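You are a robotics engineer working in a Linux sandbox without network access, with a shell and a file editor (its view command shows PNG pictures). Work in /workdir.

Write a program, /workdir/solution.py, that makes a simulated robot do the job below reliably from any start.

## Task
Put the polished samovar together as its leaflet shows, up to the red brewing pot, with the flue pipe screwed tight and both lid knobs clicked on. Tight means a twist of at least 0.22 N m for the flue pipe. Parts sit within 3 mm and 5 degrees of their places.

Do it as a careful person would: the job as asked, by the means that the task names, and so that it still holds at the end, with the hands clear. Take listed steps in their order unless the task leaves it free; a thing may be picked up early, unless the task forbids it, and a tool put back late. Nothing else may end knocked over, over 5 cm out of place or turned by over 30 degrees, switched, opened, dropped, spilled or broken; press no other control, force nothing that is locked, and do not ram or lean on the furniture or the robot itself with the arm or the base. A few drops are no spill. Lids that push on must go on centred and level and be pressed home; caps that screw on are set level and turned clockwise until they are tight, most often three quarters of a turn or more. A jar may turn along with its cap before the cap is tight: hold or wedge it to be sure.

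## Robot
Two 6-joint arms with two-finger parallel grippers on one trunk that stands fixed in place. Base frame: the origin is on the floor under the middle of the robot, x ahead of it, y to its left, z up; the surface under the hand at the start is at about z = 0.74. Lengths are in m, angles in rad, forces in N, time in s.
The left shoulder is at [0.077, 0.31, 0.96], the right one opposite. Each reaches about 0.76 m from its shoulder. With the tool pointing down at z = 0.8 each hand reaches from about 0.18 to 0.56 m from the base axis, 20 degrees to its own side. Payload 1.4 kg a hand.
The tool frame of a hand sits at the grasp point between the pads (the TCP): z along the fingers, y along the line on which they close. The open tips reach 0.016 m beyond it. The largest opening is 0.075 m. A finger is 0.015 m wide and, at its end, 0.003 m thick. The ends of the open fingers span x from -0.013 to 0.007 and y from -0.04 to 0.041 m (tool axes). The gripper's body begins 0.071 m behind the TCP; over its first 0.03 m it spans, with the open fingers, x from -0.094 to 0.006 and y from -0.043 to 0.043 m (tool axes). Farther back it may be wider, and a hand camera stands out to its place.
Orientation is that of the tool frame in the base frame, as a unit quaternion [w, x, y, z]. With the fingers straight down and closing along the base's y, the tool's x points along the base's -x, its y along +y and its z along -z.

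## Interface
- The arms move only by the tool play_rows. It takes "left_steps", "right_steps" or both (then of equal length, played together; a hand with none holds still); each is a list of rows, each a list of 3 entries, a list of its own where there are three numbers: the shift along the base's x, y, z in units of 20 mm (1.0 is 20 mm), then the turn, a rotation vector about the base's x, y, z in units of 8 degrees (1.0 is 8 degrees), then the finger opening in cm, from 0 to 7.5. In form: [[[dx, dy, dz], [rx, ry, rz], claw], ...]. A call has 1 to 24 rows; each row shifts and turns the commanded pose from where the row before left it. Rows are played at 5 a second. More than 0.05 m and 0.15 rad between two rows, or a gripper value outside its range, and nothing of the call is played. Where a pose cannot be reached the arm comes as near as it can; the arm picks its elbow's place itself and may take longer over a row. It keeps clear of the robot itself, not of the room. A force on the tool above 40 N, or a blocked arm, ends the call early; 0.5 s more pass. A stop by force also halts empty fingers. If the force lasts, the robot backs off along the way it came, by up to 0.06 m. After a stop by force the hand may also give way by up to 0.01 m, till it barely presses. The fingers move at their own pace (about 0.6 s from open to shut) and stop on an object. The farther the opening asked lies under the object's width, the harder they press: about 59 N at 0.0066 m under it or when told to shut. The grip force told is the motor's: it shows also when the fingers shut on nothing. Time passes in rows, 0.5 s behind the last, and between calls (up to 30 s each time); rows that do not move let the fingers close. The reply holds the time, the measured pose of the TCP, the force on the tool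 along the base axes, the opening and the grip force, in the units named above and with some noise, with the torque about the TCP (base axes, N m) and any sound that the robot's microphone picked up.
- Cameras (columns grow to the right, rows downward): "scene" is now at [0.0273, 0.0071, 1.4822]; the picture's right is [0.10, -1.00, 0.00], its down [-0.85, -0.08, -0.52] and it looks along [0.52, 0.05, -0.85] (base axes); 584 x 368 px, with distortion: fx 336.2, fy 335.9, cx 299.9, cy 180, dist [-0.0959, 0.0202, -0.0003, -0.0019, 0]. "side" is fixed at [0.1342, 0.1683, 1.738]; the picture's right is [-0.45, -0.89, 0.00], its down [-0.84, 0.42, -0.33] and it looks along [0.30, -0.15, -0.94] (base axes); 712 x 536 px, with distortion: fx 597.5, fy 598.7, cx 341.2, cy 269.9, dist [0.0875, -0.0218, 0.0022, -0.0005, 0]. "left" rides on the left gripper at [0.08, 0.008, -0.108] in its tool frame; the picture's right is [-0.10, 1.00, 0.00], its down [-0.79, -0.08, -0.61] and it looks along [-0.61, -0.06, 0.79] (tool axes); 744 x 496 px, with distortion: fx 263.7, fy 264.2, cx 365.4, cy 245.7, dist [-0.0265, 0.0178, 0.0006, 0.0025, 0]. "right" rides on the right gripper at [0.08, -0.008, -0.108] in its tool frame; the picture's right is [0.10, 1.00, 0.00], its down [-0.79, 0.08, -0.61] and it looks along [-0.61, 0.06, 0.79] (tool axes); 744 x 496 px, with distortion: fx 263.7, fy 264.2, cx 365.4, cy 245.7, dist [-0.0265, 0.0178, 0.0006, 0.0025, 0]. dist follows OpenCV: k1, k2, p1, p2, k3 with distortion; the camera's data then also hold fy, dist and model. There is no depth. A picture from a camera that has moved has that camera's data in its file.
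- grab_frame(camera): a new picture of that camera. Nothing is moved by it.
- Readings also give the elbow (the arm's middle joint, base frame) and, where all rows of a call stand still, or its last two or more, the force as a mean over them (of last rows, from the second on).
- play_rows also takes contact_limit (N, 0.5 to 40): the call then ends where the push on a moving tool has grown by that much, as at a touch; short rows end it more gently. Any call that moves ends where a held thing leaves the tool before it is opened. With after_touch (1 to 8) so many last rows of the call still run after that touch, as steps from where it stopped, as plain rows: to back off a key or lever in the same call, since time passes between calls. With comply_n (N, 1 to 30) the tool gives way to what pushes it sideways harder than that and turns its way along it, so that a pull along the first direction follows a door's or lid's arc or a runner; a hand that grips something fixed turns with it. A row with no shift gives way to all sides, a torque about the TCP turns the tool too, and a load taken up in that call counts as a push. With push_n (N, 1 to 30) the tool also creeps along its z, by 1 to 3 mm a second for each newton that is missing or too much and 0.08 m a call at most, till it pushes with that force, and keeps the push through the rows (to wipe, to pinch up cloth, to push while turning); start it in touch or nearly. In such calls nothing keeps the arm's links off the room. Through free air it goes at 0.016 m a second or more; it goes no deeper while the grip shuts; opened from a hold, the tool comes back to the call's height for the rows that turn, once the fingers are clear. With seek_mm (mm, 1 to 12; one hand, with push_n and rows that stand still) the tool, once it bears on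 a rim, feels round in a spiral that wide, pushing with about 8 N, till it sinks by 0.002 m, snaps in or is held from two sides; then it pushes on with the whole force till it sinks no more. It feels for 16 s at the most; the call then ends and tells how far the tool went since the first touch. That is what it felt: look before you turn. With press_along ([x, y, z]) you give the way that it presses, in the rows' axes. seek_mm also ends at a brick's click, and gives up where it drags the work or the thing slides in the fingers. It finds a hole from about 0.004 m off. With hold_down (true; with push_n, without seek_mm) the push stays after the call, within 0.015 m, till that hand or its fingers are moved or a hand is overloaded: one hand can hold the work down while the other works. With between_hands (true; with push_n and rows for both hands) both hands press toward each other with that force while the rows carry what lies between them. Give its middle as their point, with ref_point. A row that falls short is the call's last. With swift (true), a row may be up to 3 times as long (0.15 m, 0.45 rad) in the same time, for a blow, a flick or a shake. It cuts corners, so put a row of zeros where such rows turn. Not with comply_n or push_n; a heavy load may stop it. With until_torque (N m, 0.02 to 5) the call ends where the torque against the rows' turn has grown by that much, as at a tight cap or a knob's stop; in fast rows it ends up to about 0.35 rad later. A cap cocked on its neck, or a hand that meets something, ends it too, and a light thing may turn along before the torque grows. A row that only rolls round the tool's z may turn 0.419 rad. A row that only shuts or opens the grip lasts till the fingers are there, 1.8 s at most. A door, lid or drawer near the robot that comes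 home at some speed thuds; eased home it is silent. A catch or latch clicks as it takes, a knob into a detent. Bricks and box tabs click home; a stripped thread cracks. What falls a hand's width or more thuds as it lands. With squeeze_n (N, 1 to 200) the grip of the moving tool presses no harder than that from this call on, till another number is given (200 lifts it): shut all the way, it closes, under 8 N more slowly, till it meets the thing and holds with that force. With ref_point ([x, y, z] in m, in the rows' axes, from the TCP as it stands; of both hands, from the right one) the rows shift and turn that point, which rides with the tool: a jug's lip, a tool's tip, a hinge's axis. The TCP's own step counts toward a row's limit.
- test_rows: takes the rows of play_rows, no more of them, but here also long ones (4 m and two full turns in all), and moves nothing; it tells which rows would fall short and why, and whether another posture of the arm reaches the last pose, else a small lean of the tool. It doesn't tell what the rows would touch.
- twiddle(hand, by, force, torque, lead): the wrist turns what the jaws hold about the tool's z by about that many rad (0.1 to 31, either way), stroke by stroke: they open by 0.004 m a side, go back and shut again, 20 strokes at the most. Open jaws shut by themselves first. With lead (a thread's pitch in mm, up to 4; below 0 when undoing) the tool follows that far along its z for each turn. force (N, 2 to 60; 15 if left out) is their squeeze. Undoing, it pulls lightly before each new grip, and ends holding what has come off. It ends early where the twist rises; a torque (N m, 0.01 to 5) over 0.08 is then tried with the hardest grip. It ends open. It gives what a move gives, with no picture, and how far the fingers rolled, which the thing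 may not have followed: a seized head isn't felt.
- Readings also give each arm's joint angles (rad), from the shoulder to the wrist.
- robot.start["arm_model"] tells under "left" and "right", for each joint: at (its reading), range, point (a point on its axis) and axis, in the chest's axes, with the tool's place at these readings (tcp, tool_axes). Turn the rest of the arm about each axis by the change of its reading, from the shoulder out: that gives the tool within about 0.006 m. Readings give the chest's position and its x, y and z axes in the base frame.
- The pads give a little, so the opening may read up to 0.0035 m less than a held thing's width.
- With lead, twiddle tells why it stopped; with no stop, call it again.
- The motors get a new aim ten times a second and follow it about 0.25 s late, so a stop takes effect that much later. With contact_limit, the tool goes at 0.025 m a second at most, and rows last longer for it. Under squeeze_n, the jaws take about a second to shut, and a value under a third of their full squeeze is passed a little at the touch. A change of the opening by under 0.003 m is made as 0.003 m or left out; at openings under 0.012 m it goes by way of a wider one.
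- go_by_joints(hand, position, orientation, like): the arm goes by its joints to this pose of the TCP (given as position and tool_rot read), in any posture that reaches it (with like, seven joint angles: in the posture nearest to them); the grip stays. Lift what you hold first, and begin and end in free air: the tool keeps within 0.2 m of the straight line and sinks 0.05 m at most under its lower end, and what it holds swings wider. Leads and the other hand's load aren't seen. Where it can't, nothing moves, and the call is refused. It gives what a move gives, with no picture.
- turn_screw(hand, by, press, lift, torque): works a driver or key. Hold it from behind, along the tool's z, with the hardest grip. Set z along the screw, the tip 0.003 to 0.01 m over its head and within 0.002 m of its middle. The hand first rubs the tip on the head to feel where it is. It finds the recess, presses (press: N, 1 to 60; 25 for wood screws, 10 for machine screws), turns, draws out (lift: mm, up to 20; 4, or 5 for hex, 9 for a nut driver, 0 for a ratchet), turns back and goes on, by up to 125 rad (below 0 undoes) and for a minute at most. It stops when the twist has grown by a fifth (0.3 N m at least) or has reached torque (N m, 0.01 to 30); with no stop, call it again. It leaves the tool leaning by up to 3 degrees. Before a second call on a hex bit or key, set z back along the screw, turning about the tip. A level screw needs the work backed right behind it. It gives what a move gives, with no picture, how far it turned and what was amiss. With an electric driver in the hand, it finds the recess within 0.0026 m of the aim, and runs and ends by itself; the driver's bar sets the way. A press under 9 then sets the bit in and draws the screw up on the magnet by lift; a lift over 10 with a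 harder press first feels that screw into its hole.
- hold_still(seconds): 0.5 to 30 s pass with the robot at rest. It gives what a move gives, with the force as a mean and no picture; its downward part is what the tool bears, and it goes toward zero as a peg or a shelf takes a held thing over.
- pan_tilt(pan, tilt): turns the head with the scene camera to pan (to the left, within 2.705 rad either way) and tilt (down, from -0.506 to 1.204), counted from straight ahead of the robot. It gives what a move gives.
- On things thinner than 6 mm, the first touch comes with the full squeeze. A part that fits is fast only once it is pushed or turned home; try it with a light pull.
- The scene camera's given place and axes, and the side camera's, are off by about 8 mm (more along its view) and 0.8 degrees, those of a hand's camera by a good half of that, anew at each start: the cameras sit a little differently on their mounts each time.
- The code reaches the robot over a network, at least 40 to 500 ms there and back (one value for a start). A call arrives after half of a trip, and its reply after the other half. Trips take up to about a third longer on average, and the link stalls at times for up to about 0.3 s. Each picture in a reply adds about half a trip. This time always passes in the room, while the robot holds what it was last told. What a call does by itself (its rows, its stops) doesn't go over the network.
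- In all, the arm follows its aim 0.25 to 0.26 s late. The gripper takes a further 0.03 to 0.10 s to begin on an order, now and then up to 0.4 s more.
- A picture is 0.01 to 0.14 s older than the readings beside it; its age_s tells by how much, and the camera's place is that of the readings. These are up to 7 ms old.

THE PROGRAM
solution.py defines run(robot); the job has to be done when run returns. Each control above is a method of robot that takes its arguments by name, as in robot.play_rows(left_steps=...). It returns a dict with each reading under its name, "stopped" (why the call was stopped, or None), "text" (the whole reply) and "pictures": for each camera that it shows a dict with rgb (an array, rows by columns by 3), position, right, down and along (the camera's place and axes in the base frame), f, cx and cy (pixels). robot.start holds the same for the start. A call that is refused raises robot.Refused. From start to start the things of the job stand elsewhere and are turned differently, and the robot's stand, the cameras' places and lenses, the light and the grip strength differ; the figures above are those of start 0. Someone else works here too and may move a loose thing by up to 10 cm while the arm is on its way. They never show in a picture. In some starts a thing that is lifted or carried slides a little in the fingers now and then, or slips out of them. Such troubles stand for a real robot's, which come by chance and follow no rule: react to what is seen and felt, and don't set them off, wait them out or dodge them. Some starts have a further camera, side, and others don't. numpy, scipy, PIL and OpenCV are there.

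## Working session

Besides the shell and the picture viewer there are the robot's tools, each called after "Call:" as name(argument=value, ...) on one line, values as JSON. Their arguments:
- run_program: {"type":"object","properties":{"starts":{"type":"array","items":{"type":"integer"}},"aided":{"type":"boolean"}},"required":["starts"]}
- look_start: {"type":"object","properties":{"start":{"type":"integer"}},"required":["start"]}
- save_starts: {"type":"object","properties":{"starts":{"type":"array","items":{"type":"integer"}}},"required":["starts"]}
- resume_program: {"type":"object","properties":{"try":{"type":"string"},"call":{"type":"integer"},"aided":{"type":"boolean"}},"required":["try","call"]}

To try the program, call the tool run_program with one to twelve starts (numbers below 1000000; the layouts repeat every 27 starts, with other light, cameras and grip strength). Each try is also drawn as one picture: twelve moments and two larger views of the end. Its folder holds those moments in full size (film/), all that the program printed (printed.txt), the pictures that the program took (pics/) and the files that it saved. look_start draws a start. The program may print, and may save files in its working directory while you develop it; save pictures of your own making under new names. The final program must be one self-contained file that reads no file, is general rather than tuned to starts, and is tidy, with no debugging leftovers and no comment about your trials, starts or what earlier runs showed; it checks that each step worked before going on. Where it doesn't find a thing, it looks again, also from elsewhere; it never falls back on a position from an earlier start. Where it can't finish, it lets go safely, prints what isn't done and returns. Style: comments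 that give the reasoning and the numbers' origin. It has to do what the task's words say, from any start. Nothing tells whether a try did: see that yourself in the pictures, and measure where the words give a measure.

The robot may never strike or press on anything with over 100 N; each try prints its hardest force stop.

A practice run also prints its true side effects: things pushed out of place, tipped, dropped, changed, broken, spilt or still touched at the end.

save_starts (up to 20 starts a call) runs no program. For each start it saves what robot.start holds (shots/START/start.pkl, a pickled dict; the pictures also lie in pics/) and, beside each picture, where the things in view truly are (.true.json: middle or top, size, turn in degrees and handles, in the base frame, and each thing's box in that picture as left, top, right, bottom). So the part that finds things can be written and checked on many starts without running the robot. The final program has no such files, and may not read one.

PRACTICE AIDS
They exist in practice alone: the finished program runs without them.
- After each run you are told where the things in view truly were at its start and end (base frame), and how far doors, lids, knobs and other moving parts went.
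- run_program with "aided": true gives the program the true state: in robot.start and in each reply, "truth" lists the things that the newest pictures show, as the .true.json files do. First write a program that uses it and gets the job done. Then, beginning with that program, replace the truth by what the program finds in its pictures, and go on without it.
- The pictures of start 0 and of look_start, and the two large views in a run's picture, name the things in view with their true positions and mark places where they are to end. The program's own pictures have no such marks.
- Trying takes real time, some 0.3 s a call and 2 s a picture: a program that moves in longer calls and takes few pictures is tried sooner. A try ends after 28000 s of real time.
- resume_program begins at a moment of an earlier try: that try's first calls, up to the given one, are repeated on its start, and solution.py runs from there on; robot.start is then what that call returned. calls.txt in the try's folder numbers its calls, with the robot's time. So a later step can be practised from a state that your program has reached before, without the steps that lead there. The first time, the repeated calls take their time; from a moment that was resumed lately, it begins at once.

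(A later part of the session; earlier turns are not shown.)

```bash
cd /workdir && cat src/g_motion.py src/h_parts.py
```

```text
# ----------------------------------------------------------------------------
# Moving an arm
# ----------------------------------------------------------------------------

class Setback(Exception):
    """A step has not worked; it may be tried again."""


class Arm(Linkage):
    # The joints are springs (N m / rad), and friction holds them this far (rad) behind their command.
    STIFFNESS = np.array([80, 80, 80, 10, 10, 10])
    FRICTION = np.array([0.007, 0.015, 0.008, 0.005, 0.005, 0.005])

    def __init__(self, robot, world, side):
        super().__init__(world, side, robot.start)
        world.arms.append(self)
        self.robot, self.reply = robot, robot.start
        self.command, self.sent = self.q, forward(side, self.q)
        self.lag = np.array([self.FRICTION, -self.FRICTION])  # as learnt, for each way of turning
        self.opening = 75 * MM
        self.held = None

    def take_in(self, reply):
        self.reply = reply
        for arm in self.world.arms:
            arm.read(reply)

    def send(self, postures, **options):
        """Commands these postures, one a row."""
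        for first in range(0, len(postures), 24):
            rows = []
            for self.command in postures[first:first + 24]:
                # The robot rounds each row, so they are rounded here and the rest is carried on.
                T = forward(self.side, self.command)
                shift = (T - self.sent)[:3, 3].round(4)
                turn = vector_of(T[:3, :3] @ self.sent[:3, :3].T).round(3)
                self.sent = pose(rot_of(turn) @ self.sent[:3, :3], self.sent[:3, 3] + shift)
                rows.append([(shift / 0.02).tolist(), (turn / (8 * DEG)).tolist(),
                             float(np.clip(100 * self.opening, 0, 7.5))])
            self.take_in(self.robot.play_rows(**{self.side + "_steps": rows}, **options))
            if why := self.reply["stopped"]:
                self.resume()
                raise Setback(why)

    def resume(self):
        """Rows are relative, so after a stop the command is made a known pose again."""
        self.command = self.q + self.yield_to(self.q)
        self.sent = forward(self.side, self.command)
        x, y, z, w = Rotation.from_matrix(self.sent[:3, :3]).as_quat().tolist()
        try:
            self.take_in(self.robot.go_by_joints(
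                hand=self.side, position=self.sent[:3, 3].tolist(), orientation=[w, x, y, z],
                like=self.reply[self.side + "_joint angles"]))
        except self.robot.Refused:
            pass  # the stop has left the command near the tool, and the lag that is learnt takes up the rest

    def yield_to(self, q, push=0.0):
        """How far the joints give way under the load, and when it is pressed down with `push` N."""
        frames = self.frames_at(q)
        up, wrench = frames[-1][2, :3], np.zeros(6)
        if self.held:
            for force, spot in ((9.81 * self.load, self.held.shape.centre), (-push, np.zeros(3))):
                wrench += force * np.r_[up, np.cross(apply(self.held.local, spot), up)]
        return jacobian(frames).T @ wrench / self.STIFFNESS

    def follow(self, postures, pace, push=0.0, learn=False, **options):
        """Goes through the postures at `pace` m a row, leading each joint by its friction."""
        way = np.vstack([self.q, postures])
        turning = np.clip(np.diff(way, axis=0) / 1.5e-3, -1, 1)
        aims = [q + self.yield_to(q, push) + self.lag[0] * (1 + t) / 2 + self.lag[1] * (1 - t) / 2
                for q, t in zip(way[1:], turning)]
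        aims = np.clip(aims, JOINT_LOW - [0, 0, 0.1, 0, 0, 0], JOINT_HIGH)
        self.send(paced(self.side, np.vstack([self.command, aims]), pace), **options)
        if learn:
            self.lag += 0.5 * np.clip(way[-1] - self.q, -0.015, 0.015) * [turning[-1] == 1, turning[-1] == -1]
            self.lag = np.clip(self.lag, -0.04, 0.04)

    def line(self, A, B):
        """Postures along the straight way of the tool from A to B."""
        shift, turn = (B - A)[:3, 3], vector_of(B[:3, :3] @ A[:3, :3].T)
        shares = np.linspace(0, 1, int(max(length(shift) / 0.015, length(turn) / 0.1)) + 2)[1:]
        return [self.posture(pose(rot_of(s * turn) @ A[:3, :3], A[:3, 3] + s * shift)) for s in shares]

    def glide(self, T, pace=8 * MM, **options):
        """Moves the tool straight to T."""
        postures = self.line(self.pose(), T)
        if slack(postures[-1]) < -0.03:
            raise Setback("the hand cannot reach there")
        self.follow(postures, pace, **options)

    def settle(self, T, within=0.6 * MM, tries=4):
        """Moves the tool straight to T in free air, and again until it is there."""
        spot = self.held.local[:, 3] if self.held else [0, 0, 0, 1]
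        for _ in range(tries):
            self.glide(T, learn=True)
            if length((T - self.pose()) @ spot * [1, 1, 0.35, 0]) < within:
                break

    def set_opening(self, opening, step=75 * MM):
        """Moves the fingers, by `step` at a time."""
        for self.opening in np.linspace(self.opening, opening, int(abs(opening - self.opening) / step) + 2)[1:]:
            self.send([self.command])

    def force(self):
        self.send([self.command] * 3)
        return np.array(self.reply[self.side + "_mean force"])


def refined(postures, step):
    return np.vstack([postures[:1]] + [np.linspace(a, b, int(np.abs(b - a).max() / step) + 2)[1:]
                                       for a, b in zip(postures, postures[1:])])


def paced(side, postures, pace):
    """One posture a row, along straight lines in joint space."""
    fine = refined(postures, 0.04)
    tools = [forward(side, q) for q in fine]
    steps = np.array([change_between(A, B) for A, B in zip(tools, tools[1:])])
    rows = np.r_[0, np.maximum(length(steps[:, :3]) / pace, length(steps[:, 3:]) / 0.105).cumsum()]
    # Start and stop gently; the fastest row is then 1.3 times the mean, still under 0.15 rad.
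    share = np.linspace(0, 1, int(rows[-1]) + 2)[1:]
    marks = rows[-1] * (share - 0.3 * np.sin(2 * np.pi * share) / (2 * np.pi))
    return np.column_stack([np.interp(marks, rows, joint) for joint in fine.T])


# ----------------------------------------------------------------------------
# The parts, and the ways in which each can be held
# ----------------------------------------------------------------------------

TURNS = 24  # directions round a part's axis that are tried
PAD = np.array([-1, 0, 7]) * MM  # the middle of a fingertip's pad, in the tool's frame
TIP_CORNERS = np.array([[6.4, 0, 15.4], [-5, 0, 15.4]]) * MM


def turned(T, steps):
    return T @ pose(rot_z(2 * np.pi * steps / TURNS))


class Grip:
    """A way of holding a part; lengths in mm, angles in degrees. The fingers close along the part's y
    and are tilted about it by `tilt`, camera down. On a part that stands their tips end at `height`.
    On one that lies they cross its axis at `height` and end `past` beyond it. `sides` are the steps
    by which the grip may be turned round the part; fingers that come `askew` turn the part as they shut."""

    def __init__(self, tilt, width, opening, height, past=None, aside=0, sides=range(TURNS), askew=0, cost=0):
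        rot = rot_y(-tilt * DEG) @ DOWN
        corners = (TIP_CORNERS - PAD) @ rot.T / MM
        pad = ((0, aside, height - corners[:, 2].min()) if past is None
               else (np.sign(tilt) * (past - (np.sign(tilt) * corners[:, 0]).max()), aside, height))
        self.tools = [turned(pose(), side) @ pose(rot, np.array(pad) * MM - rot @ PAD) for side in sides]
        self.askew = pose(rot_z(askew * DEG))
        self.width, self.opening, self.cost = width * MM, opening * MM, cost + abs(askew) / 12


def grips(*size, tilts=(-30, -15, 0, 12, 24, 34, 41, 47, 52), **options):
    return [Grip(tilt, *size, **options) for tilt in tilts]


ACROSS = (0, TURNS // 2)
NEARLY_ACROSS = [side + step for side in ACROSS for step in range(-3, 4)]
ALONG = [square + tilt for square in (-90, 90) for tilt in (-35, -18, 0, 15, 28, 38, 43, 47)]
PIPE_END = Grip(0, 34, 56, 112)


@dataclasses.dataclass(eq=False)
class Kind:
    name: str
    shape: Shape
    kg: float = 0
    fold: int = TURNS  # how often it looks the same in a full turn
    grips: list = ()

    def alike(self, T):
        """The poses that cannot be told from T."""
        ends = (T, T @ pose(rot_x(np.pi))) if self is HANDLE else (T,)
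        return [turned(end, steps) for end in ends for steps in range(0, TURNS, TURNS // self.fold)]


FOOT = Kind("foot", SHAPES["foot"], 0.2, 4, grips(9.4, 35, 50))  # by its stud
RING = Kind("vent ring", SHAPES["ring"], 0.04, TURNS, grips(54, 75, 5))
URN = Kind("urn", SHAPES["urn"], 0.3, 1, [  # by its wall, away from the brackets
    grip for aside in (-58, 58) for grip in grips(3, 30, 90, tilts=(0, 15, 30), aside=aside, sides=NEARLY_ACROSS)])
PIPE = Kind("flue pipe", SHAPES["pipe"], 0.1, TURNS, grips(34, 48, 112, past=7, tilts=(45, 58, 70, 82)) + [
    grip for height in (24, 68, 112) for grip in grips(34, 44, height, past=6, tilts=ALONG, cost=abs(height - 68) / 80)])
HANDLE = Kind("handle", SHAPES["handle"], 0.01, TURNS, grips(16.6, 25, 0, past=7, tilts=ALONG))
KEY = Kind("tap key", SHAPES["key"], 0.02, 2, [  # by the faces of its bow or, less well, by its edges
    *(grip for askew in (0, -15, 15, -30, 30) for grip in grips(4.5, 34, 28, sides=ACROSS, askew=askew)),
    *grips(31.4, 48, 27, sides=(5, 6, 7, 17, 18, 19), cost=2)])
LID = Kind("lid", SHAPES["lid"], 0.1, 2, grips(44, 58, 18))  # by its collar
KNOB = Kind("lid knob", SHAPES["knob"], 0.005, TURNS, grips(18, 30, 3.5))
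CROWN = Kind("crown", SHAPES["crown"], 0.05, TURNS, grips(61, 75, 12))
POT = Kind("brewing pot", SHAPES["pot"], 0.1, 1, grips(72, 75, 18, sides=NEARLY_ACROSS))
CAP = Kind("brewing pot lid", SHAPES["cap"], 0.02, TURNS, grips(15, 34, 16))  # by its knob
HOLDER = Kind("polishing holder", SHAPES["holder"], fold=1)


class Thing(Body):
    def __init__(self, world, kind):
        super().__init__(world, None, pose(), np.zeros(6), kind.shape)
        world.things.append(self)
        self.kind, self.found = kind, False

    def __str__(self):
        return "the " + self.kind.name

    def middle(self):
        return apply(self.pose(), self.shape.centre)

    def skin(self):
        return apply(self.pose(), self.shape.skin)
```

```bash
cd /workdir && cat src/i_space.py src/j_eyes.py src/k_work.py
```

```text
# ----------------------------------------------------------------------------
# Keeping clear of things, and finding a way between them
# ----------------------------------------------------------------------------

REACH_SLACK = 0.07  # rad kept from the joints' ends, for friction, load and corrections
WAY_CLEARANCE = 20 * MM  # a moving hand trails its command by 10 mm and more
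TIGHTEST = 2.6 * MM  # skins that cross have points nearer than this


@functools.cache
def hand_balls(opening):
    """Points on a hand, and a margin for each that grows with its distance from the tips."""
    points = np.vstack([PALM.skin, CAMERA_STALK.skin]
                       + [shape.skin + sign * opening / 2 * EY for sign, shape in FINGERS.items()])
    points = np.vstack([thinned(points[(low < points[:, 2]) & (points[:, 2] <= high)], cell * MM)
                        for low, high, cell in ((-0.008, 1, 4), (-0.04, -0.008, 9), (-1, -0.04, 17))])
    return np.column_stack([points, np.minimum(0.07 * (0.0154 - points[:, 2]), 8 * MM)])


@functools.cache
def limb_balls():
    return [(joint, np.column_stack([np.linspace(a, b, int(length(np.subtract(b, a)) / 25) + 2)]) * MM, r * MM)
            for joint, a, b, r in LIMBS if joint > 1]


@functools.cache
def coarse_skin(shape):
    return thinned(shape.skin, max(shape.radius / 6, 4 * MM))


class Space:
    """What one arm has to keep clear of, as a cloud of points."""

    def __init__(self, arm, but=(), also=(), other_arm=True):
        self.arm = arm
        clouds = [TRUNK.skin, *also] + [thing.skin() for thing in arm.world.things
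                                        if thing.found and thing not in but and thing is not arm.held]
        for other in arm.world.arms:
            if other_arm and other is not arm:
                clouds += [apply(T, shape.skin) for shape, T in other.shapes()]
                clouds += [apply(finger.pose(), finger.shape.skin) for finger in other.fingers.values()]
        self.tree = cKDTree(np.vstack(clouds + arm.world.clutter), balanced_tree=False, compact_nodes=False)

    def gaps(self, q, opening, within, load=None):
        """Clearance of each point of the arm, and of the thing `load` in its hand, up to `within`."""
        frames, hand = self.arm.frames_at(q), hand_balls(round(opening, 3))
        groups = [(apply(frames[-1], hand[:, :3]), hand[:, 3])]
        groups += [(apply(frames[joint], points), radius) for joint, points, radius in limb_balls()]
        if load:
            groups.append((apply(frames[-1] @ load.local, coarse_skin(load.shape)), 0))
        gaps = [np.minimum(self.tree.query(points, distance_upper_bound=within + np.max(margin))[0],
                           points[:, 2] - TABLE_Z) - margin for points, margin in groups]
        return np.minimum(np.concatenate(gaps), within)

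    def gap(self, q):
        arm = self.arm
        return self.gaps(q, arm.width if arm.held else arm.opening, 40 * MM, arm.held).min()

    def way_to(self, goal):
        """Postures that lead the arm to `goal`, by the shortest clear way through some above its ends."""
        arm = self.arm
        nodes = [arm.q, goal]
        for q in nodes[:2]:
            # Higher up, the hand may have to draw back, or to lean back about what it holds.
            T, (out, across, _) = arm.frames_at(q)[-1], rot_z(q[0]).T
            pivot = pose(at=(T @ arm.held.local if arm.held else T)[:3, 3])
            above = [arm.posture(shifted(pivot, up * EZ - back * out) @ pose(rot_of(-lean * across)) @ inverse(pivot) @ T)
                     for up in (0.03, 0.08, 0.14, 0.22) for back, lean in ((0, 0), (0.06, 0), (0.14, 0), (0, 0.45), (0.1, 0.3))]
            above += [np.r_[q[0], 0.1, elbow, bend, q[4:]] for elbow, bend in ((1.5, 1.1), (1.2, 1.1))]
            nodes += [each for each in above if slack(each) > REACH_SLACK]
        gaps = np.array([self.gap(q) for q in nodes])
        # By about this much (m) the farthest point moves for each rad of each joint.
        sweeps = np.array(nodes) * [0.55, 0.55, 0.4, 0.3, 0.22, 0.16]
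        apart = length(sweeps[:, None] - sweeps)

        @functools.cache
        def clear(i, j, clearance):
            # The ends lie near things, so less room is asked for there.
            done = 0
            while done < apart[i, j]:
                need = min(clearance, *(0.6 * gaps[k] + 0.08 * far - 1 * MM if k < 2 else FAR
                                        for k, far in ((i, done), (j, apart[i, j] - done))))
                spare = self.gap(nodes[i] + (nodes[j] - nodes[i]) * done / apart[i, j]) - need
                if spare < 0:
                    return False
                done += spare + max(need, 8 * MM)
            return True

        for clearance in (WAY_CLEARANCE, WAY_CLEARANCE / 2):
            usable = np.r_[True, True, gaps[2:] > clearance]
            costs = (apart + 0.05) * np.outer(usable, usable)
            while True:
                onward = dijkstra(costs, indices=1, return_predecessors=True)[1]
                way = [0]
                while way[-1] not in (1, -9999):
                    way.append(onward[way[-1]])
                if way[-1] != 1:
                    break
                blocked = next((leg for leg in zip(way, way[1:]) if not clear(*leg, clearance)), None)
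                if blocked is None:
                    return [nodes[i] for i in way[1:]]
                costs[blocked] = costs[blocked[::-1]] = 0
        raise Setback(f"the {arm.side} arm finds no clear way")


# ----------------------------------------------------------------------------
# Choosing the hand and the grip for a move
# ----------------------------------------------------------------------------

HOVER = 40 * MM  # from this far above a hand takes its first look


def way_in(tool):
    """The fingers come from as nearly above as they can without sweeping sideways."""
    return unit(EZ - tool[2, 1] * tool[:3, 1])


def workable(tool):
    """The fingers point downward, and close along a line that is not too steep."""
    return tool[2, 2] < 0 and abs(tool[2, 1]) < 0.55


def effort(space, tool, opening, rise):
    """How awkward it is to work with the tool at this pose, and to rise from it."""
    low = space.arm.posture(tool)
    if slack(low) < REACH_SLACK:
        return np.inf
    high = space.arm.posture(shifted(tool, rise * way_in(tool)))
    if slack(high) < REACH_SLACK:
        return np.inf
    gaps = space.gaps(low, opening, 20 * MM)
    if gaps.min() < TIGHTEST or space.gaps(high, opening, 20 * MM).min() < TIGHTEST:
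        return np.inf
    # A nearly straight elbow magnifies the motors' jitter; a leaning hand sees less well and
    # meets the part askew.
    return (np.square(1 - gaps / (20 * MM)).sum() / 25 + 3 * ramp(min(low[2], high[2]), 1.3, 0.6) ** 2
            + ramp(min(slack(low), slack(high)), 0.4, REACH_SLACK) + 0.1 * low[5] ** 2
            + 2 * (1 + tool[2, 2]) + 6 * abs(tool[2, 1]))


@dataclasses.dataclass
class Move:
    cost: float = np.inf
    arm: Arm = None
    grip: Grip = None
    tool: np.ndarray = None  # in the thing's frame
    goal: np.ndarray = None

    def __bool__(self):
        return self.arm is not None


class Planner:
    """Weighs the ways of moving one thing."""

    def __init__(self, thing, grips=None, but=(), also=()):
        self.thing, self.grips = thing, grips or thing.kind.grips
        self.spaces = {arm: Space(arm, [thing, *but], also, other_arm=False) for arm in thing.world.arms}
        self.efforts = {}

    def effort(self, arm, tool, opening, rise):
        key = arm, (tool + 1e-7).round(4).tobytes(), opening, rise
        if key not in self.efforts:
            self.efforts[key] = effort(self.spaces[arm], tool, opening, rise)
        return self.efforts[key]

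    def picks(self, start):
        """The ways of picking the thing up from the pose `start`, best first."""
        picks = [Move(grip.cost + self.effort(arm, T, grip.opening, HOVER), arm, grip, tool)
                 for grip in self.grips for tool, T in zip(grip.tools, start @ grip.askew @ grip.tools)
                 if workable(T) for arm in self.spaces]
        return sorted((pick for pick in picks if pick.cost < np.inf), key=lambda pick: pick.cost)

    def pick_cost(self, start):
        return min((pick.cost for pick in self.picks(start)), default=np.inf)

    def best(self, picks, goals, rise=HOVER):
        """The easiest move that begins with one of `picks` and ends at one of the poses `goals`."""
        best = Move()
        for pick, goal in itertools.product(picks, goals):
            if pick.cost > best.cost - 0.05:
                break
            if workable(T := goal @ pick.tool):
                cost = pick.cost + self.effort(pick.arm, T, pick.grip.opening, rise)
                if cost < best.cost:
                    best = dataclasses.replace(pick, cost=cost, goal=goal)
        return best


# ----------------------------------------------------------------------------
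# Looking
# ----------------------------------------------------------------------------

class Eyes:
    def __init__(self, robot, world):
        self.robot, self.world = robot, world
        for arm in world.arms:
            picture = Picture(robot.start["pictures"][arm.side])
            for finger in arm.fingers.values():
                world.sight(picture, arm.camera, finger)

    def picture(self, arm):
        picture = Picture(self.robot.grab_frame(camera=arm.side)["pictures"][arm.side])
        arm.read_pose(picture.told @ inverse(arm.mount))
        arm.renew_play()
        return picture

    def look(self, arm, *wanted):
        world, picture, eye = self.world, self.picture(arm), arm.camera.pose()[:3, 3]
        if not arm.held:
            for finger in arm.fingers.values():
                world.sight(picture, arm.camera, finger)
        fits, marks = {}, 0
        for thing in sorted(world.things, key=lambda t: length(t.middle() - eye) / np.sqrt(t.shape.radius)):
            if thing in wanted:
                if thing is arm.held:
                    slid = functools.partial(world.loosen, thing, spread((3, 0.7, 3), (2, 7, 2)), arm.pose() @ pose(at=PAD))
                else:
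                    slid = functools.partial(world.loosen, thing, spread((5, 5, 0.1), (0.1, 0.1, 8)), pose(at=thing.pose()[:3, 3]))
                fits[thing] = world.sight(picture, arm.camera, thing, [slid])
            elif thing.found and marks < 3:
                fits[thing] = world.sight(picture, arm.camera, thing)
                marks += (fits[thing] or 0) > FITS
        return fits

    def check(self, arm, *wanted):
        fits = self.look(arm, *wanted)
        thing = wanted[-1]
        if (fits[thing] or 0) < FITS:
            print(f"{thing} is not seen")


# ----------------------------------------------------------------------------
# Picking and placing
# ----------------------------------------------------------------------------

PARKED = np.array([1.3, -0.1, 1.75, 1.2, 0, 0])  # out to the side, clear of the table and of the head's view


class Hands:
    def __init__(self, robot):
        self.robot, self.world = robot, World()
        self.arms = [Arm(robot, self.world, side) for side in SIDES]
        self.eyes = Eyes(robot, self.world)

    def park(self, arm):
        parked = PARKED * [SIDES[arm.side], 1, 1, 1, 1, 1]
        if np.abs(arm.q - parked).max() > 0.15:
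            arm.follow(Space(arm).way_to(parked), 35 * MM)

    def travel(self, arm, T):
        for other in self.arms:
            if other is not arm:
                self.park(other)
        goal = arm.posture(T)
        if slack(goal) < 0:
            raise Setback("the hand cannot reach there")
        arm.follow(Space(arm).way_to(goal), 25 * MM if arm.held else 35 * MM)

    def pick(self, thing, move):
        """Takes `thing` and lifts it a little."""
        arm, grip = move.arm, move.grip

        def tool(height):
            T = thing.pose() @ grip.askew @ move.tool
            return shifted(T, height * way_in(T))

        # At this height the fingertips are still just above the thing.
        clear = ((thing.skin() @ way_in(tool(0))).max()
                 - (apply(tool(0), TIP_CORNERS) @ way_in(tool(0))).min() + 6 * MM)
        arm.opening = 75 * MM
        self.travel(arm, tool(HOVER))
        self.eyes.check(arm, thing)
        arm.opening = grip.opening
        for _ in range(3):
            arm.settle(tool(clear))
            self.eyes.check(arm, thing)
            if length((tool(clear) - arm.pose())[:2, 3]) < min(0.4 * (grip.opening - grip.width), 2 * MM):
                break
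        arm.settle(tool(0), within=0.8 * MM, tries=3)
        arm.set_opening(max(grip.width - 10 * MM, 0), step=8 * MM)
        arm.set_opening(0)
        if abs(arm.width + 1 * MM - grip.width) > 4 * MM:
            raise Setback(f"the fingers have not got hold of {thing}")
        self.take_hold(arm, thing)
        thing.local = thing.local @ grip.askew
        arm.glide(shifted(arm.pose(), 30 * MM * EZ))
        self.eyes.check(arm, thing)

    def take_hold(self, arm, thing):
        self.world.attach(thing, arm)
        self.world.loosen(thing, spread((0.4, 1.5, 0.4), (2.5, 1, 2.5)), arm.pose() @ pose(at=PAD))
        arm.held, arm.load = thing, thing.kind.kg

    def let_go(self, arm, parent, opening):
        thing = arm.held
        self.world.attach(thing, parent)
        self.world.loosen(thing, spread(1, 2))
        arm.held, arm.load = None, 0.0
        arm.follow([arm.q], 5 * MM)
        arm.set_opening(opening, step=15 * MM)

    def lower(self, arm, place, entry):
        """Brings the held thing down to `place`; they meet `entry` m above it."""
        thing = arm.held

        def tool(height, aside=0):
            return shifted(place.pose(), height * EZ + aside) @ inverse(thing.local)

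        def miss():
            return (thing.pose() - place.pose())[:3, 3]

        self.travel(arm, tool(entry + 20 * MM))
        self.eyes.check(arm, place.parent, thing)
        for attempt in range(7):
            aside = min(attempt, 1) * 1.3 * MM * rot_z(2.4 * attempt) @ EX
            for _ in range(3):
                arm.settle(tool(entry + 5 * MM, aside))
                self.eyes.check(arm, place.parent, thing)
                if length((miss() - aside)[:2]) < 0.8 * MM or not place.parent:
                    break
            height, last = miss()[2], FAR
            while height > 0.5 * MM and last - height > 1.5 * MM:
                arm.glide(tool(max(height - 7 * MM, -3 * MM), aside), pace=3 * MM)
                height, last = miss()[2], height
            arm.follow([arm.q], 3 * MM, push=9.81 * arm.load + 3)
            if miss()[2] < SEATED:
                return
        raise Setback(f"{thing} does not go in")

    def withdraw(self, arm, by=35 * MM):
        arm.glide(shifted(arm.pose(), by * way_in(arm.pose())))

SEATED = 2 * MM
```

```bash
cd /workdir && cat src/m_job.py exp/dev.py exp/e3.py
```

```text
# ----------------------------------------------------------------------------
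# The job
# ----------------------------------------------------------------------------

class Seat(Body):
    """Where a part belongs on another (mm). They meet `entry` mm above it; `press` N push it home."""

    def __init__(self, parent, at, entry, press=8, rot=np.eye(3)):
        super().__init__(parent.world, parent, pose(rot, np.array(at) * MM))
        self.entry, self.press = entry * MM, press


class Job(Hands):
    def __init__(self, robot):
        super().__init__(robot)
        kinds = FOOT, RING, URN, PIPE, HANDLE, HANDLE, KEY, LID, KNOB, KNOB, CROWN, POT, CAP
        self.loose = [Thing(self.world, kind) for kind in kinds]
        self.holder = Thing(self.world, HOLDER)
        self.table = None  # corners of the part of the table that may be used
        self.ghost = []  # clouds of points where the samovar is going to stand

    def the(self, kind):
        return next(thing for thing in self.world.things if thing.kind is kind)

    def free_places(self, thing, T):
        """Poses on the table in which `thing` has room and the same side up as in T.
        Gives one list for each of some spots, the handiest spot first."""
        others = [other.skin() for other in self.world.things if other.found and other is not thing]
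        taken = cKDTree(thinned(np.vstack(others + self.world.clutter + self.ghost)[:, :2], 5 * MM))
        skin = apply(T, coarse_skin(thing.shape))
        T = shifted(T, -np.r_[apply(T, thing.shape.centre)[:2], apply(T, thing.shape.skin)[:, 2].min()])
        radius = length((skin - skin.mean(0))[:, :2]).max()
        (x0, y0), (x1, y1) = self.table
        grid = np.mgrid[max(x0 + 0.7 * radius, 0.26):x1:0.01, y0 + 0.7 * radius:y1 - radius:0.01].reshape(2, -1).T
        room = taken.query(grid)[0]
        # An arm works best about 0.33 m from its shoulder.
        reach = np.min([length(grid - shoulder(side)[:2]) for side in SIDES], 0)
        merit = np.where(room > 25 * MM, np.minimum(room, radius + 0.06) - 2 * np.square(reach - 0.33), -FAR)
        for _ in range(16):
            if merit.max() == -FAR:
                return
            spot = np.r_[grid[merit.argmax()], TABLE_Z]
            merit[length(grid - spot[:2]) < 0.05] = -FAR
            poses = [turned(pose(at=spot), steps) @ T for steps in range(0, TURNS, 2)]
            yield [each for each in poses if taken.query(apply(each, coarse_skin(thing.shape))[:, :2])[0].min() > 14 * MM]

    def shift(self, thing, move):
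        """Carries out a move that ends on the table."""
        self.pick(thing, move)
        self.lower(move.arm, Body(self.world, None, move.goal), 0)
        self.let_go(move.arm, None, move.grip.opening)
        self.withdraw(move.arm)
        self.eyes.check(move.arm, thing)

    def stopover(self, planner, onward):
        """The best move to a free place, counting the cost `onward(pose)` of going on from there."""
        thing, best, spots = planner.thing, Move(), 0
        picks = planner.picks(thing.pose())
        for poses in self.free_places(thing, thing.pose()) if picks else ():
            for T in poses:
                move = planner.best(picks, [T] if T[2, 2] > 0.9 else thing.kind.alike(T))
                if move.cost < best.cost and (cost := move.cost + onward(move.goal)) < best.cost:
                    best = dataclasses.replace(move, cost=cost)
            spots += bool(best)
            if best.cost < picks[0].cost + 3 * spots:
                break
        return best

    def make_way(self, thing, depth):
        """Sets aside a part that keeps the hands from `thing`."""
        near = sorted((other for other in self.loose if other is not thing),
                      key=lambda other: length(other.middle() - thing.middle()))[:5]
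        for group in (group for count in (1, 2) for group in itertools.combinations(near, count)):
            if depth < 2 and Planner(thing, but=group).picks(thing.pose()):
                return self.set_aside(group[0], depth + 1)
        raise Setback(f"no hand can get at {thing}")

    def set_aside(self, thing, depth=0):
        for _ in range(2):
            if not Planner(thing).picks(thing.pose()):
                self.make_way(thing, depth)
        if not (move := self.stopover(Planner(thing), Planner(thing, also=self.ghost).pick_cost)):
            raise Setback(f"there is no room to set {thing} aside")
        self.shift(thing, move)

    def prepare(self, thing, goals, rise=HOVER, grips=None):
        """A move that takes `thing` to one of `goals`. If there is none, makes one possible: by
        setting the thing down elsewhere to grip it anew, or by clearing away what is in the way."""
        for _ in range(4):
            planner = Planner(thing, grips)
            if not (picks := planner.picks(thing.pose())):
                self.make_way(thing, 0)
            elif move := planner.best(picks, goals, rise):
                return move
            elif move := self.stopover(planner, lambda T: planner.best(planner.picks(T), goals, rise).cost):
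                self.shift(thing, move)
            else:
                break
        raise Setback(f"no hand can take {thing} to its place")

    def choose_site(self):
        """The urn's pose over the table: with its tap to the robot, in reach of both arms, and where
        the fewest parts have to make way."""
        def cost(site):
            outline = cKDTree(apply(site, coarse_skin(URN.shape))[:, :2])
            near = [thing for thing in self.loose if thing.kind not in (FOOT, RING, URN)
                    and outline.query(thing.middle()[:2])[0] < 40 * MM]
            return len({*near, *self.lying_on(site)}) + np.square((site[:2, 3] - [0.34, 0.03]) / [0.06, 0.07]).sum()

        # The foot's pads lie 46 mm from its middle. To screw the pipe, a hand has to point straight
        # down at z = 0.93, which it can up to 0.42 m from its shoulder.
        front = max(0.32, self.table[0, 0] + 50 * MM)
        side = min(SIDES, key=lambda side: length(self.the(PIPE).middle() + 0.1 * EY - shoulder(side)))
        sites = [pose(rot_z(-np.pi / 2), (x, y, TABLE_Z)) for x in np.arange(front, front + 0.06, 0.01)
                 for y in np.arange(-0.2, 0.2, 0.01) if length([x, y] - shoulder(side)[:2]) < 0.4]
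        return min(sites, key=cost)

    def lying_on(self, site):
        return [thing for thing in self.loose if thing.kind is not FOOT
                and length(apply(thing.pose(), coarse_skin(thing.shape))[:, :2] - site[:2, 3]).min() < 74 * MM]

    def place_foot(self):
        if self.table is None:
            # The table is square to the robot, so it reaches at least as far as the things on it.
            soles = np.vstack([thing.skin() for thing in self.world.things if thing.found])
            soles = soles[soles[:, 2] < TABLE_Z + 18 * MM, :2]
            self.table = np.array([soles.min(0), soles.max(0)])
        site, foot = self.choose_site(), self.the(FOOT)
        self.ghost = [apply(site, kind.shape.skin + height * MM * EZ) for kind, height in ((URN, 51), (POT, 205))]
        for thing in self.lying_on(site):
            self.set_aside(thing)
        self.shift(foot, self.prepare(foot, FOOT.alike(site)))
        self.loose.remove(foot)

    def clear_round_site(self):
        """Sets aside the parts that the hands could hardly get at once the urn stands."""
        for thing in self.loose:
            if thing.kind is not URN and length(thing.middle() - self.the(FOOT).middle()) < 0.2:
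                now, later = (Planner(thing, but=self.loose, also=also).pick_cost(thing.pose()) for also in ((), self.ghost))
                if later > now + 2:
                    self.set_aside(thing)

    def stand_pipe(self, seat):
        """Stands the pipe on its threaded end, where a hand can take it from above to its seat."""
        pipe = self.the(PIPE)
        if pipe.pose()[2, 2] < 0.9:
            planner, goals = Planner(pipe, [PIPE_END]), PIPE.alike(seat.pose())
            good = (poses for poses in self.free_places(pipe, pose())
                    if poses and planner.best(planner.picks(poses[0]), goals, seat.entry + 20 * MM))
            self.shift(pipe, self.prepare(pipe, sum(itertools.islice(good, 3), [])))

    def fit(self, kind, seat):
        things = [thing for thing in self.loose if thing.kind is kind]
        thing = min(things, key=lambda thing: min(length(thing.middle() - shoulder(side)) for side in SIDES))
        move = self.prepare(thing, kind.alike(seat.pose()), seat.entry + 20 * MM, [PIPE_END] if kind is PIPE else None)
        place = Body(self.world, seat.parent, inverse(seat.parent.pose()) @ move.goal)
        self.pick(thing, move)
        self.lower(move.arm, place, seat.entry)
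        self.fasten(move.arm, place, seat)
        self.let_go(move.arm, seat.parent, move.grip.opening)
        self.withdraw(move.arm)
        self.eyes.check(move.arm, seat.parent, thing)
        self.loose.remove(thing)

    def fasten(self, arm, place, seat):
        pass

    def steps(self):
        foot, urn, pipe, lid, crown, pot = map(self.the, (FOOT, URN, PIPE, LID, CROWN, POT))

        def facing(parent, yaw):
            return rot_z(yaw - bearing(parent.pose()[:, 0]))

        def quarter():
            return -np.pi / 2 + wrap(bearing(foot.pose()[:, 0]), np.pi / 2)

        lying = rot_x(np.pi / 2)
        return [
            ("foot", self.place_foot),
            ("ring", lambda: self.fit(RING, Seat(foot, (0, 0, 32), 8))),
            ("clear", self.clear_round_site),
            ("urn", lambda: self.fit(URN, Seat(foot, (0, 0, 51), 20, rot=facing(foot, quarter())))),
            ("stand", lambda: self.stand_pipe(Seat(foot, (0, 0, 60), 14))),
            ("pipe", lambda: self.fit(PIPE, Seat(foot, (0, 0, 60), 14))),
            ("handle1", lambda: self.fit(HANDLE, Seat(urn, (81, 0, 93), 8, rot=lying))),
            ("handle2", lambda: self.fit(HANDLE, Seat(urn, (-81, 0, 93), 8, rot=lying))),
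            ("key", lambda: self.fit(KEY, Seat(urn, (0, -86, 27.5), 20))),
            ("lid", lambda: self.fit(LID, Seat(urn, (0, 0, 106), 30))),
            ("knob1", lambda: self.fit(KNOB, Seat(lid, (43.6, 0, 13), 9, 26))),
            ("knob2", lambda: self.fit(KNOB, Seat(lid, (-43.6, 0, 13), 9, 26))),
            ("crown", lambda: self.fit(CROWN, Seat(lid, (0, 0, 26), 16))),
            ("pot", lambda: self.fit(POT, Seat(crown, (0, 0, 21.6), 9, rot=facing(crown, bearing(urn.pose()[:, 0]))))),
            ("cap", lambda: self.fit(CAP, Seat(pot, (0, 0, 51.5), 7))),
        ]


# ---- development hooks ----
import pickle,time,sys,os,json
np.set_printoptions(precision=1,suppress=True,linewidth=200)
U=spread(1,1);LOG=open('log.txt','w');D=dict(pic=0,call=0,t=0,truth={},robot=None);SNAPS=[]
def log(*a): print(f"[{D['call']} {D['t']:.0f}s]",*a,file=LOG,flush=True)
SHORT={id(s):k for k,s in SHAPES.items()}
def nm(t): return SHORT.get(id(t.shape),'f') if t else '-'
class Spy:
    def __init__(s,robot): s.r=robot;s.start=robot.start;s.Refused=robot.Refused;D['robot']=s
    def __getattr__(s,n):
        def f(**kw):
            r=getattr(s.r,n)(**kw);D['call']+=1;D['t']=r.get('t',D['t']);D['last']=r
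            if r.get('pictures'): D['pic']+=1;D['data']=list(r['pictures'].values())[0];D['truth']=r.get('truth',[])
            if r.get('stopped'): log('STOPPED',r['stopped'])
            for l in r.get('text','').split('\n'):
                if 'sound' in l or 'heard' in l or 'micro' in l: log('SOUND',l,[k for k in r if not k.startswith(('left','right'))])
            return r
        return f
def hook(cls,name,after=None,before=None):
    f=getattr(cls,name)
    def g(*a,**k):
        if before: before(*a,**k)
        r=f(*a,**k)
        if after: after(r,*a,**k)
        return r
    setattr(cls,name,g)
def true_of(t):
    c=[u for u in D['truth'] if KIND.get(u['name'])==nm(t)]
    return min(c,key=lambda u:length(u['centre']-t.middle())) if c else None
def after_look(fits,eyes,arm,*wanted):
    w=eyes.world;s=''
    for t in wanted:
        if t is None: continue
        u=true_of(t);T=t.pose()
        s+=f" | {nm(t)} {T[:3,3]*1e3} tilt {angle_between(T[:3,2],EZ)/DEG:.1f}"
        if u: s+=f" true {np.array(u['centre'][:2])*1e3} {np.array(u['foot_top_z'])*1e3} {u['tilt']}"
    log('look',arm.side[0],' '.join(f'{nm(t)}:{q:.2f}' for t,q in fits.items() if q is not None),s)
    SNAPS.append(dict(call=D['call'],side=arm.side,cam=arm.camera.pose(),tool=arm.pose(),width=arm.width,things=[(nm(t),t.pose(),fits.get(t),nm(t.parent) if isinstance(t.parent,Thing) else 'arm' if t.parent else None) for t in w.things if t.found],truth=D['truth']))
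    pickle.dump(SNAPS,open('snaps.pkl','wb'))
hook(Eyes,'look',after_look)
def after_glide(r,a,T,*x,**k):
    spot=a.held.local[:,3] if a.held else [0,0,0,1]
    log('  glide',a.side[0],'err',((a.pose()-T)@spot)[:3]*1e3,'z %.1f'%((a.pose()@spot)[2]*1e3),a.reply[a.side+'_force'],k or '')
hook(Arm,'glide',after_glide)
hook(Arm,'set_opening',lambda r,a,*x,**k:log('  opening %.1f width %.1f'%(a.opening*1e3,a.width*1e3),a.reply[a.side+'_gripper_force']))
hook(Space,'way_to',lambda r,s,g:log('  way',s.arm.side[0],len(r),g))
ARMF=('q','q_seen','command','sent','lag','opening','load','mount')
def save_state(h,name,**extra):
    B=h.world.bodies;ix=lambda b:None if b is None else B.index(b)
    pickle.dump(dict(cov=h.world.cov,b=[(ix(b.parent),b.local,getattr(b,'found',None)) for b in B],clutter=h.world.clutter,call=D['call'],extra=extra,
        arms=[dict({k:getattr(a,k) for k in ARMF},held=ix(a.held)) for a in h.arms]),open(f'state_{name}.pkl','wb'));log('=== STATE',name,'cpu %.0f'%time.process_time())
def load_state(h,f):
    S=pickle.load(open(f,'rb'));B=h.world.bodies;g=lambda i:None if i is None else B[i];h.world.cov=S['cov'];h.world.clutter=S['clutter'];D['call']=S['call']
    for b,(p,l,fo) in zip(B,S['b']): b.parent=g(p);b.local=l;b.found=fo
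    for a,d in zip(h.arms,S['arms']): a.__dict__.update(d);a.held=g(a.held);a.read(h.robot.start)
    return S['extra']
def from_truth(h,truth):
    w=h.world;left=list(w.things)
    hs=[u for u in truth if u['name']=='samovar handle']
    if len(hs)==2 and not any(u['name']=='polishing holder' for u in truth):
        truth=truth+[dict(min(hs,key=lambda u:np.dot(u['centre'],rot_z(u['yaw']*DEG)[:,0])),name='polishing holder',tilt=0,foot_top_z=[.74])]
    for u in truth:
        t=next((t for t in left if nm(t)==KIND.get(u['name'])),None)
        if t: left.remove(t);T=true_pose(u);w.reset(t,None,T,spread((1,1,.1),(.05,.05,.7)),pose(at=T[:3,3]));t.found=True
    lf=[u for u in truth if u['name']=='samovar leaflet']
    c,yaw=(lf[0]['centre'],lf[0]['yaw']) if lf else ([max(t.middle()[0] for t in w.things if t.found and t.middle()[1]>-.1)+.16,.13],-90)
    w.clutter.append(apply(pose(rot_z(yaw*DEG),[c[0],c[1],.74]),Shape(Hull(WOOD,[(x,y,z) for x in(-210,210) for y,z in((-97,0),(-90,0),(0,265))])).skin))
    return [nm(t) for t in left]
RESUME=None
def log_move(s,t,m): log('MOVE',nm(t),m.arm.side,'cost %.1f'%m.cost,'tilt %.0f'%(angle_between(m.tool[:3,2],-EZ)/DEG),'w %.0f'%(m.grip.width*1e3),'from',t.middle()[:2]*1e3,'to',m.goal[:3,3]*1e3);D.setdefault('moves',[]).append(f'{nm(t)}:{m.arm.side[0]}{m.cost:.0f}')
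hook(Hands,'pick',before=log_move)
def fasten(h,a,place,seat):
    t=a.held
    def rep(tag): log(tag,'miss',(t.pose()-place.pose())[:3,3]*1e3,'force',a.force(),a.reply[a.side+'_moment'])
    rep('lowered');q=a.q
    if t.kind is PIPE:
        T=a.pose();tot=0;ax=t.pose()[:3,3]
        for stroke in range(D.get('strokes',7)):
            while a.q[5]<1.7:
                T=pose(at=ax)@pose(rot_z(-.2))@pose(at=-ax)@T;T[2,3]=a.pose()[2,3];tot+=.2
                a.follow([a.posture(T)],.003,push=6);log('screw %.1f'%tot,(a.pose()-T)[:3,3]*1e3,'z %.1f'%(t.pose()[2,3]*1e3),(a.command-a.q)[5].round(3),a.reply[a.side+'_force'],a.reply[a.side+'_moment'])
                if abs(a.reply[a.side+'_moment'][2])>.35: break
            h.eyes.look(a,h.the(FOOT),h.the(URN),t);log([(u['name'],u['yaw']) for u in D['truth'] if u['name'] in('samovar foot','samovar urn','flue pipe')])
            if abs(a.reply[a.side+'_moment'][2])>.35: break
            h.let_go(a,seat.parent,.05);Q=[]
            while not Q or Q[-1][5]>-1.7: T=pose(at=ax)@pose(rot_z(.2))@pose(at=-ax)@T;Q.append(a.posture(T))
            a.follow(Q,.01);a.settle(T);a.set_opening(0);h.take_hold(a,t)
        q=a.q
    else:
        for F in (8,14,20,26) if t.kind is KNOB else (4,) if t.kind in(HANDLE,KEY) else (9,):
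            a.follow([q],.005,push=F);rep('press %d'%F)
    a.follow([q],.005,push=9.81*a.load+1);rep('eased');h.eyes.look(a,seat.parent,t)
Job.fasten=fasten
def run(robot):
    robot=Spy(robot);h=Job(robot);w=h.world;first=0
    if RESUME:
        x=load_state(h,RESUME);first=x['i'];h.table=x['table'];h.ghost=x['ghost'];h.loose=[w.things[i] for i in x['loose']]
    else:
        log('missing',from_truth(h,robot.start['truth']))
        for a in h.arms: h.eyes.look(a)
    for i,(name,step) in enumerate(h.steps()):
        if i<first: continue
        save_state(h,name,i=i,table=h.table,ghost=h.ghost,loose=[w.things.index(t) for t in h.loose])
        globals()['SEATED']=dict(urn=8,pipe=30,foot=3,stand=3,ring=3).get(name,5)*MM
        step()
    for a in h.arms: h.park(a)
```

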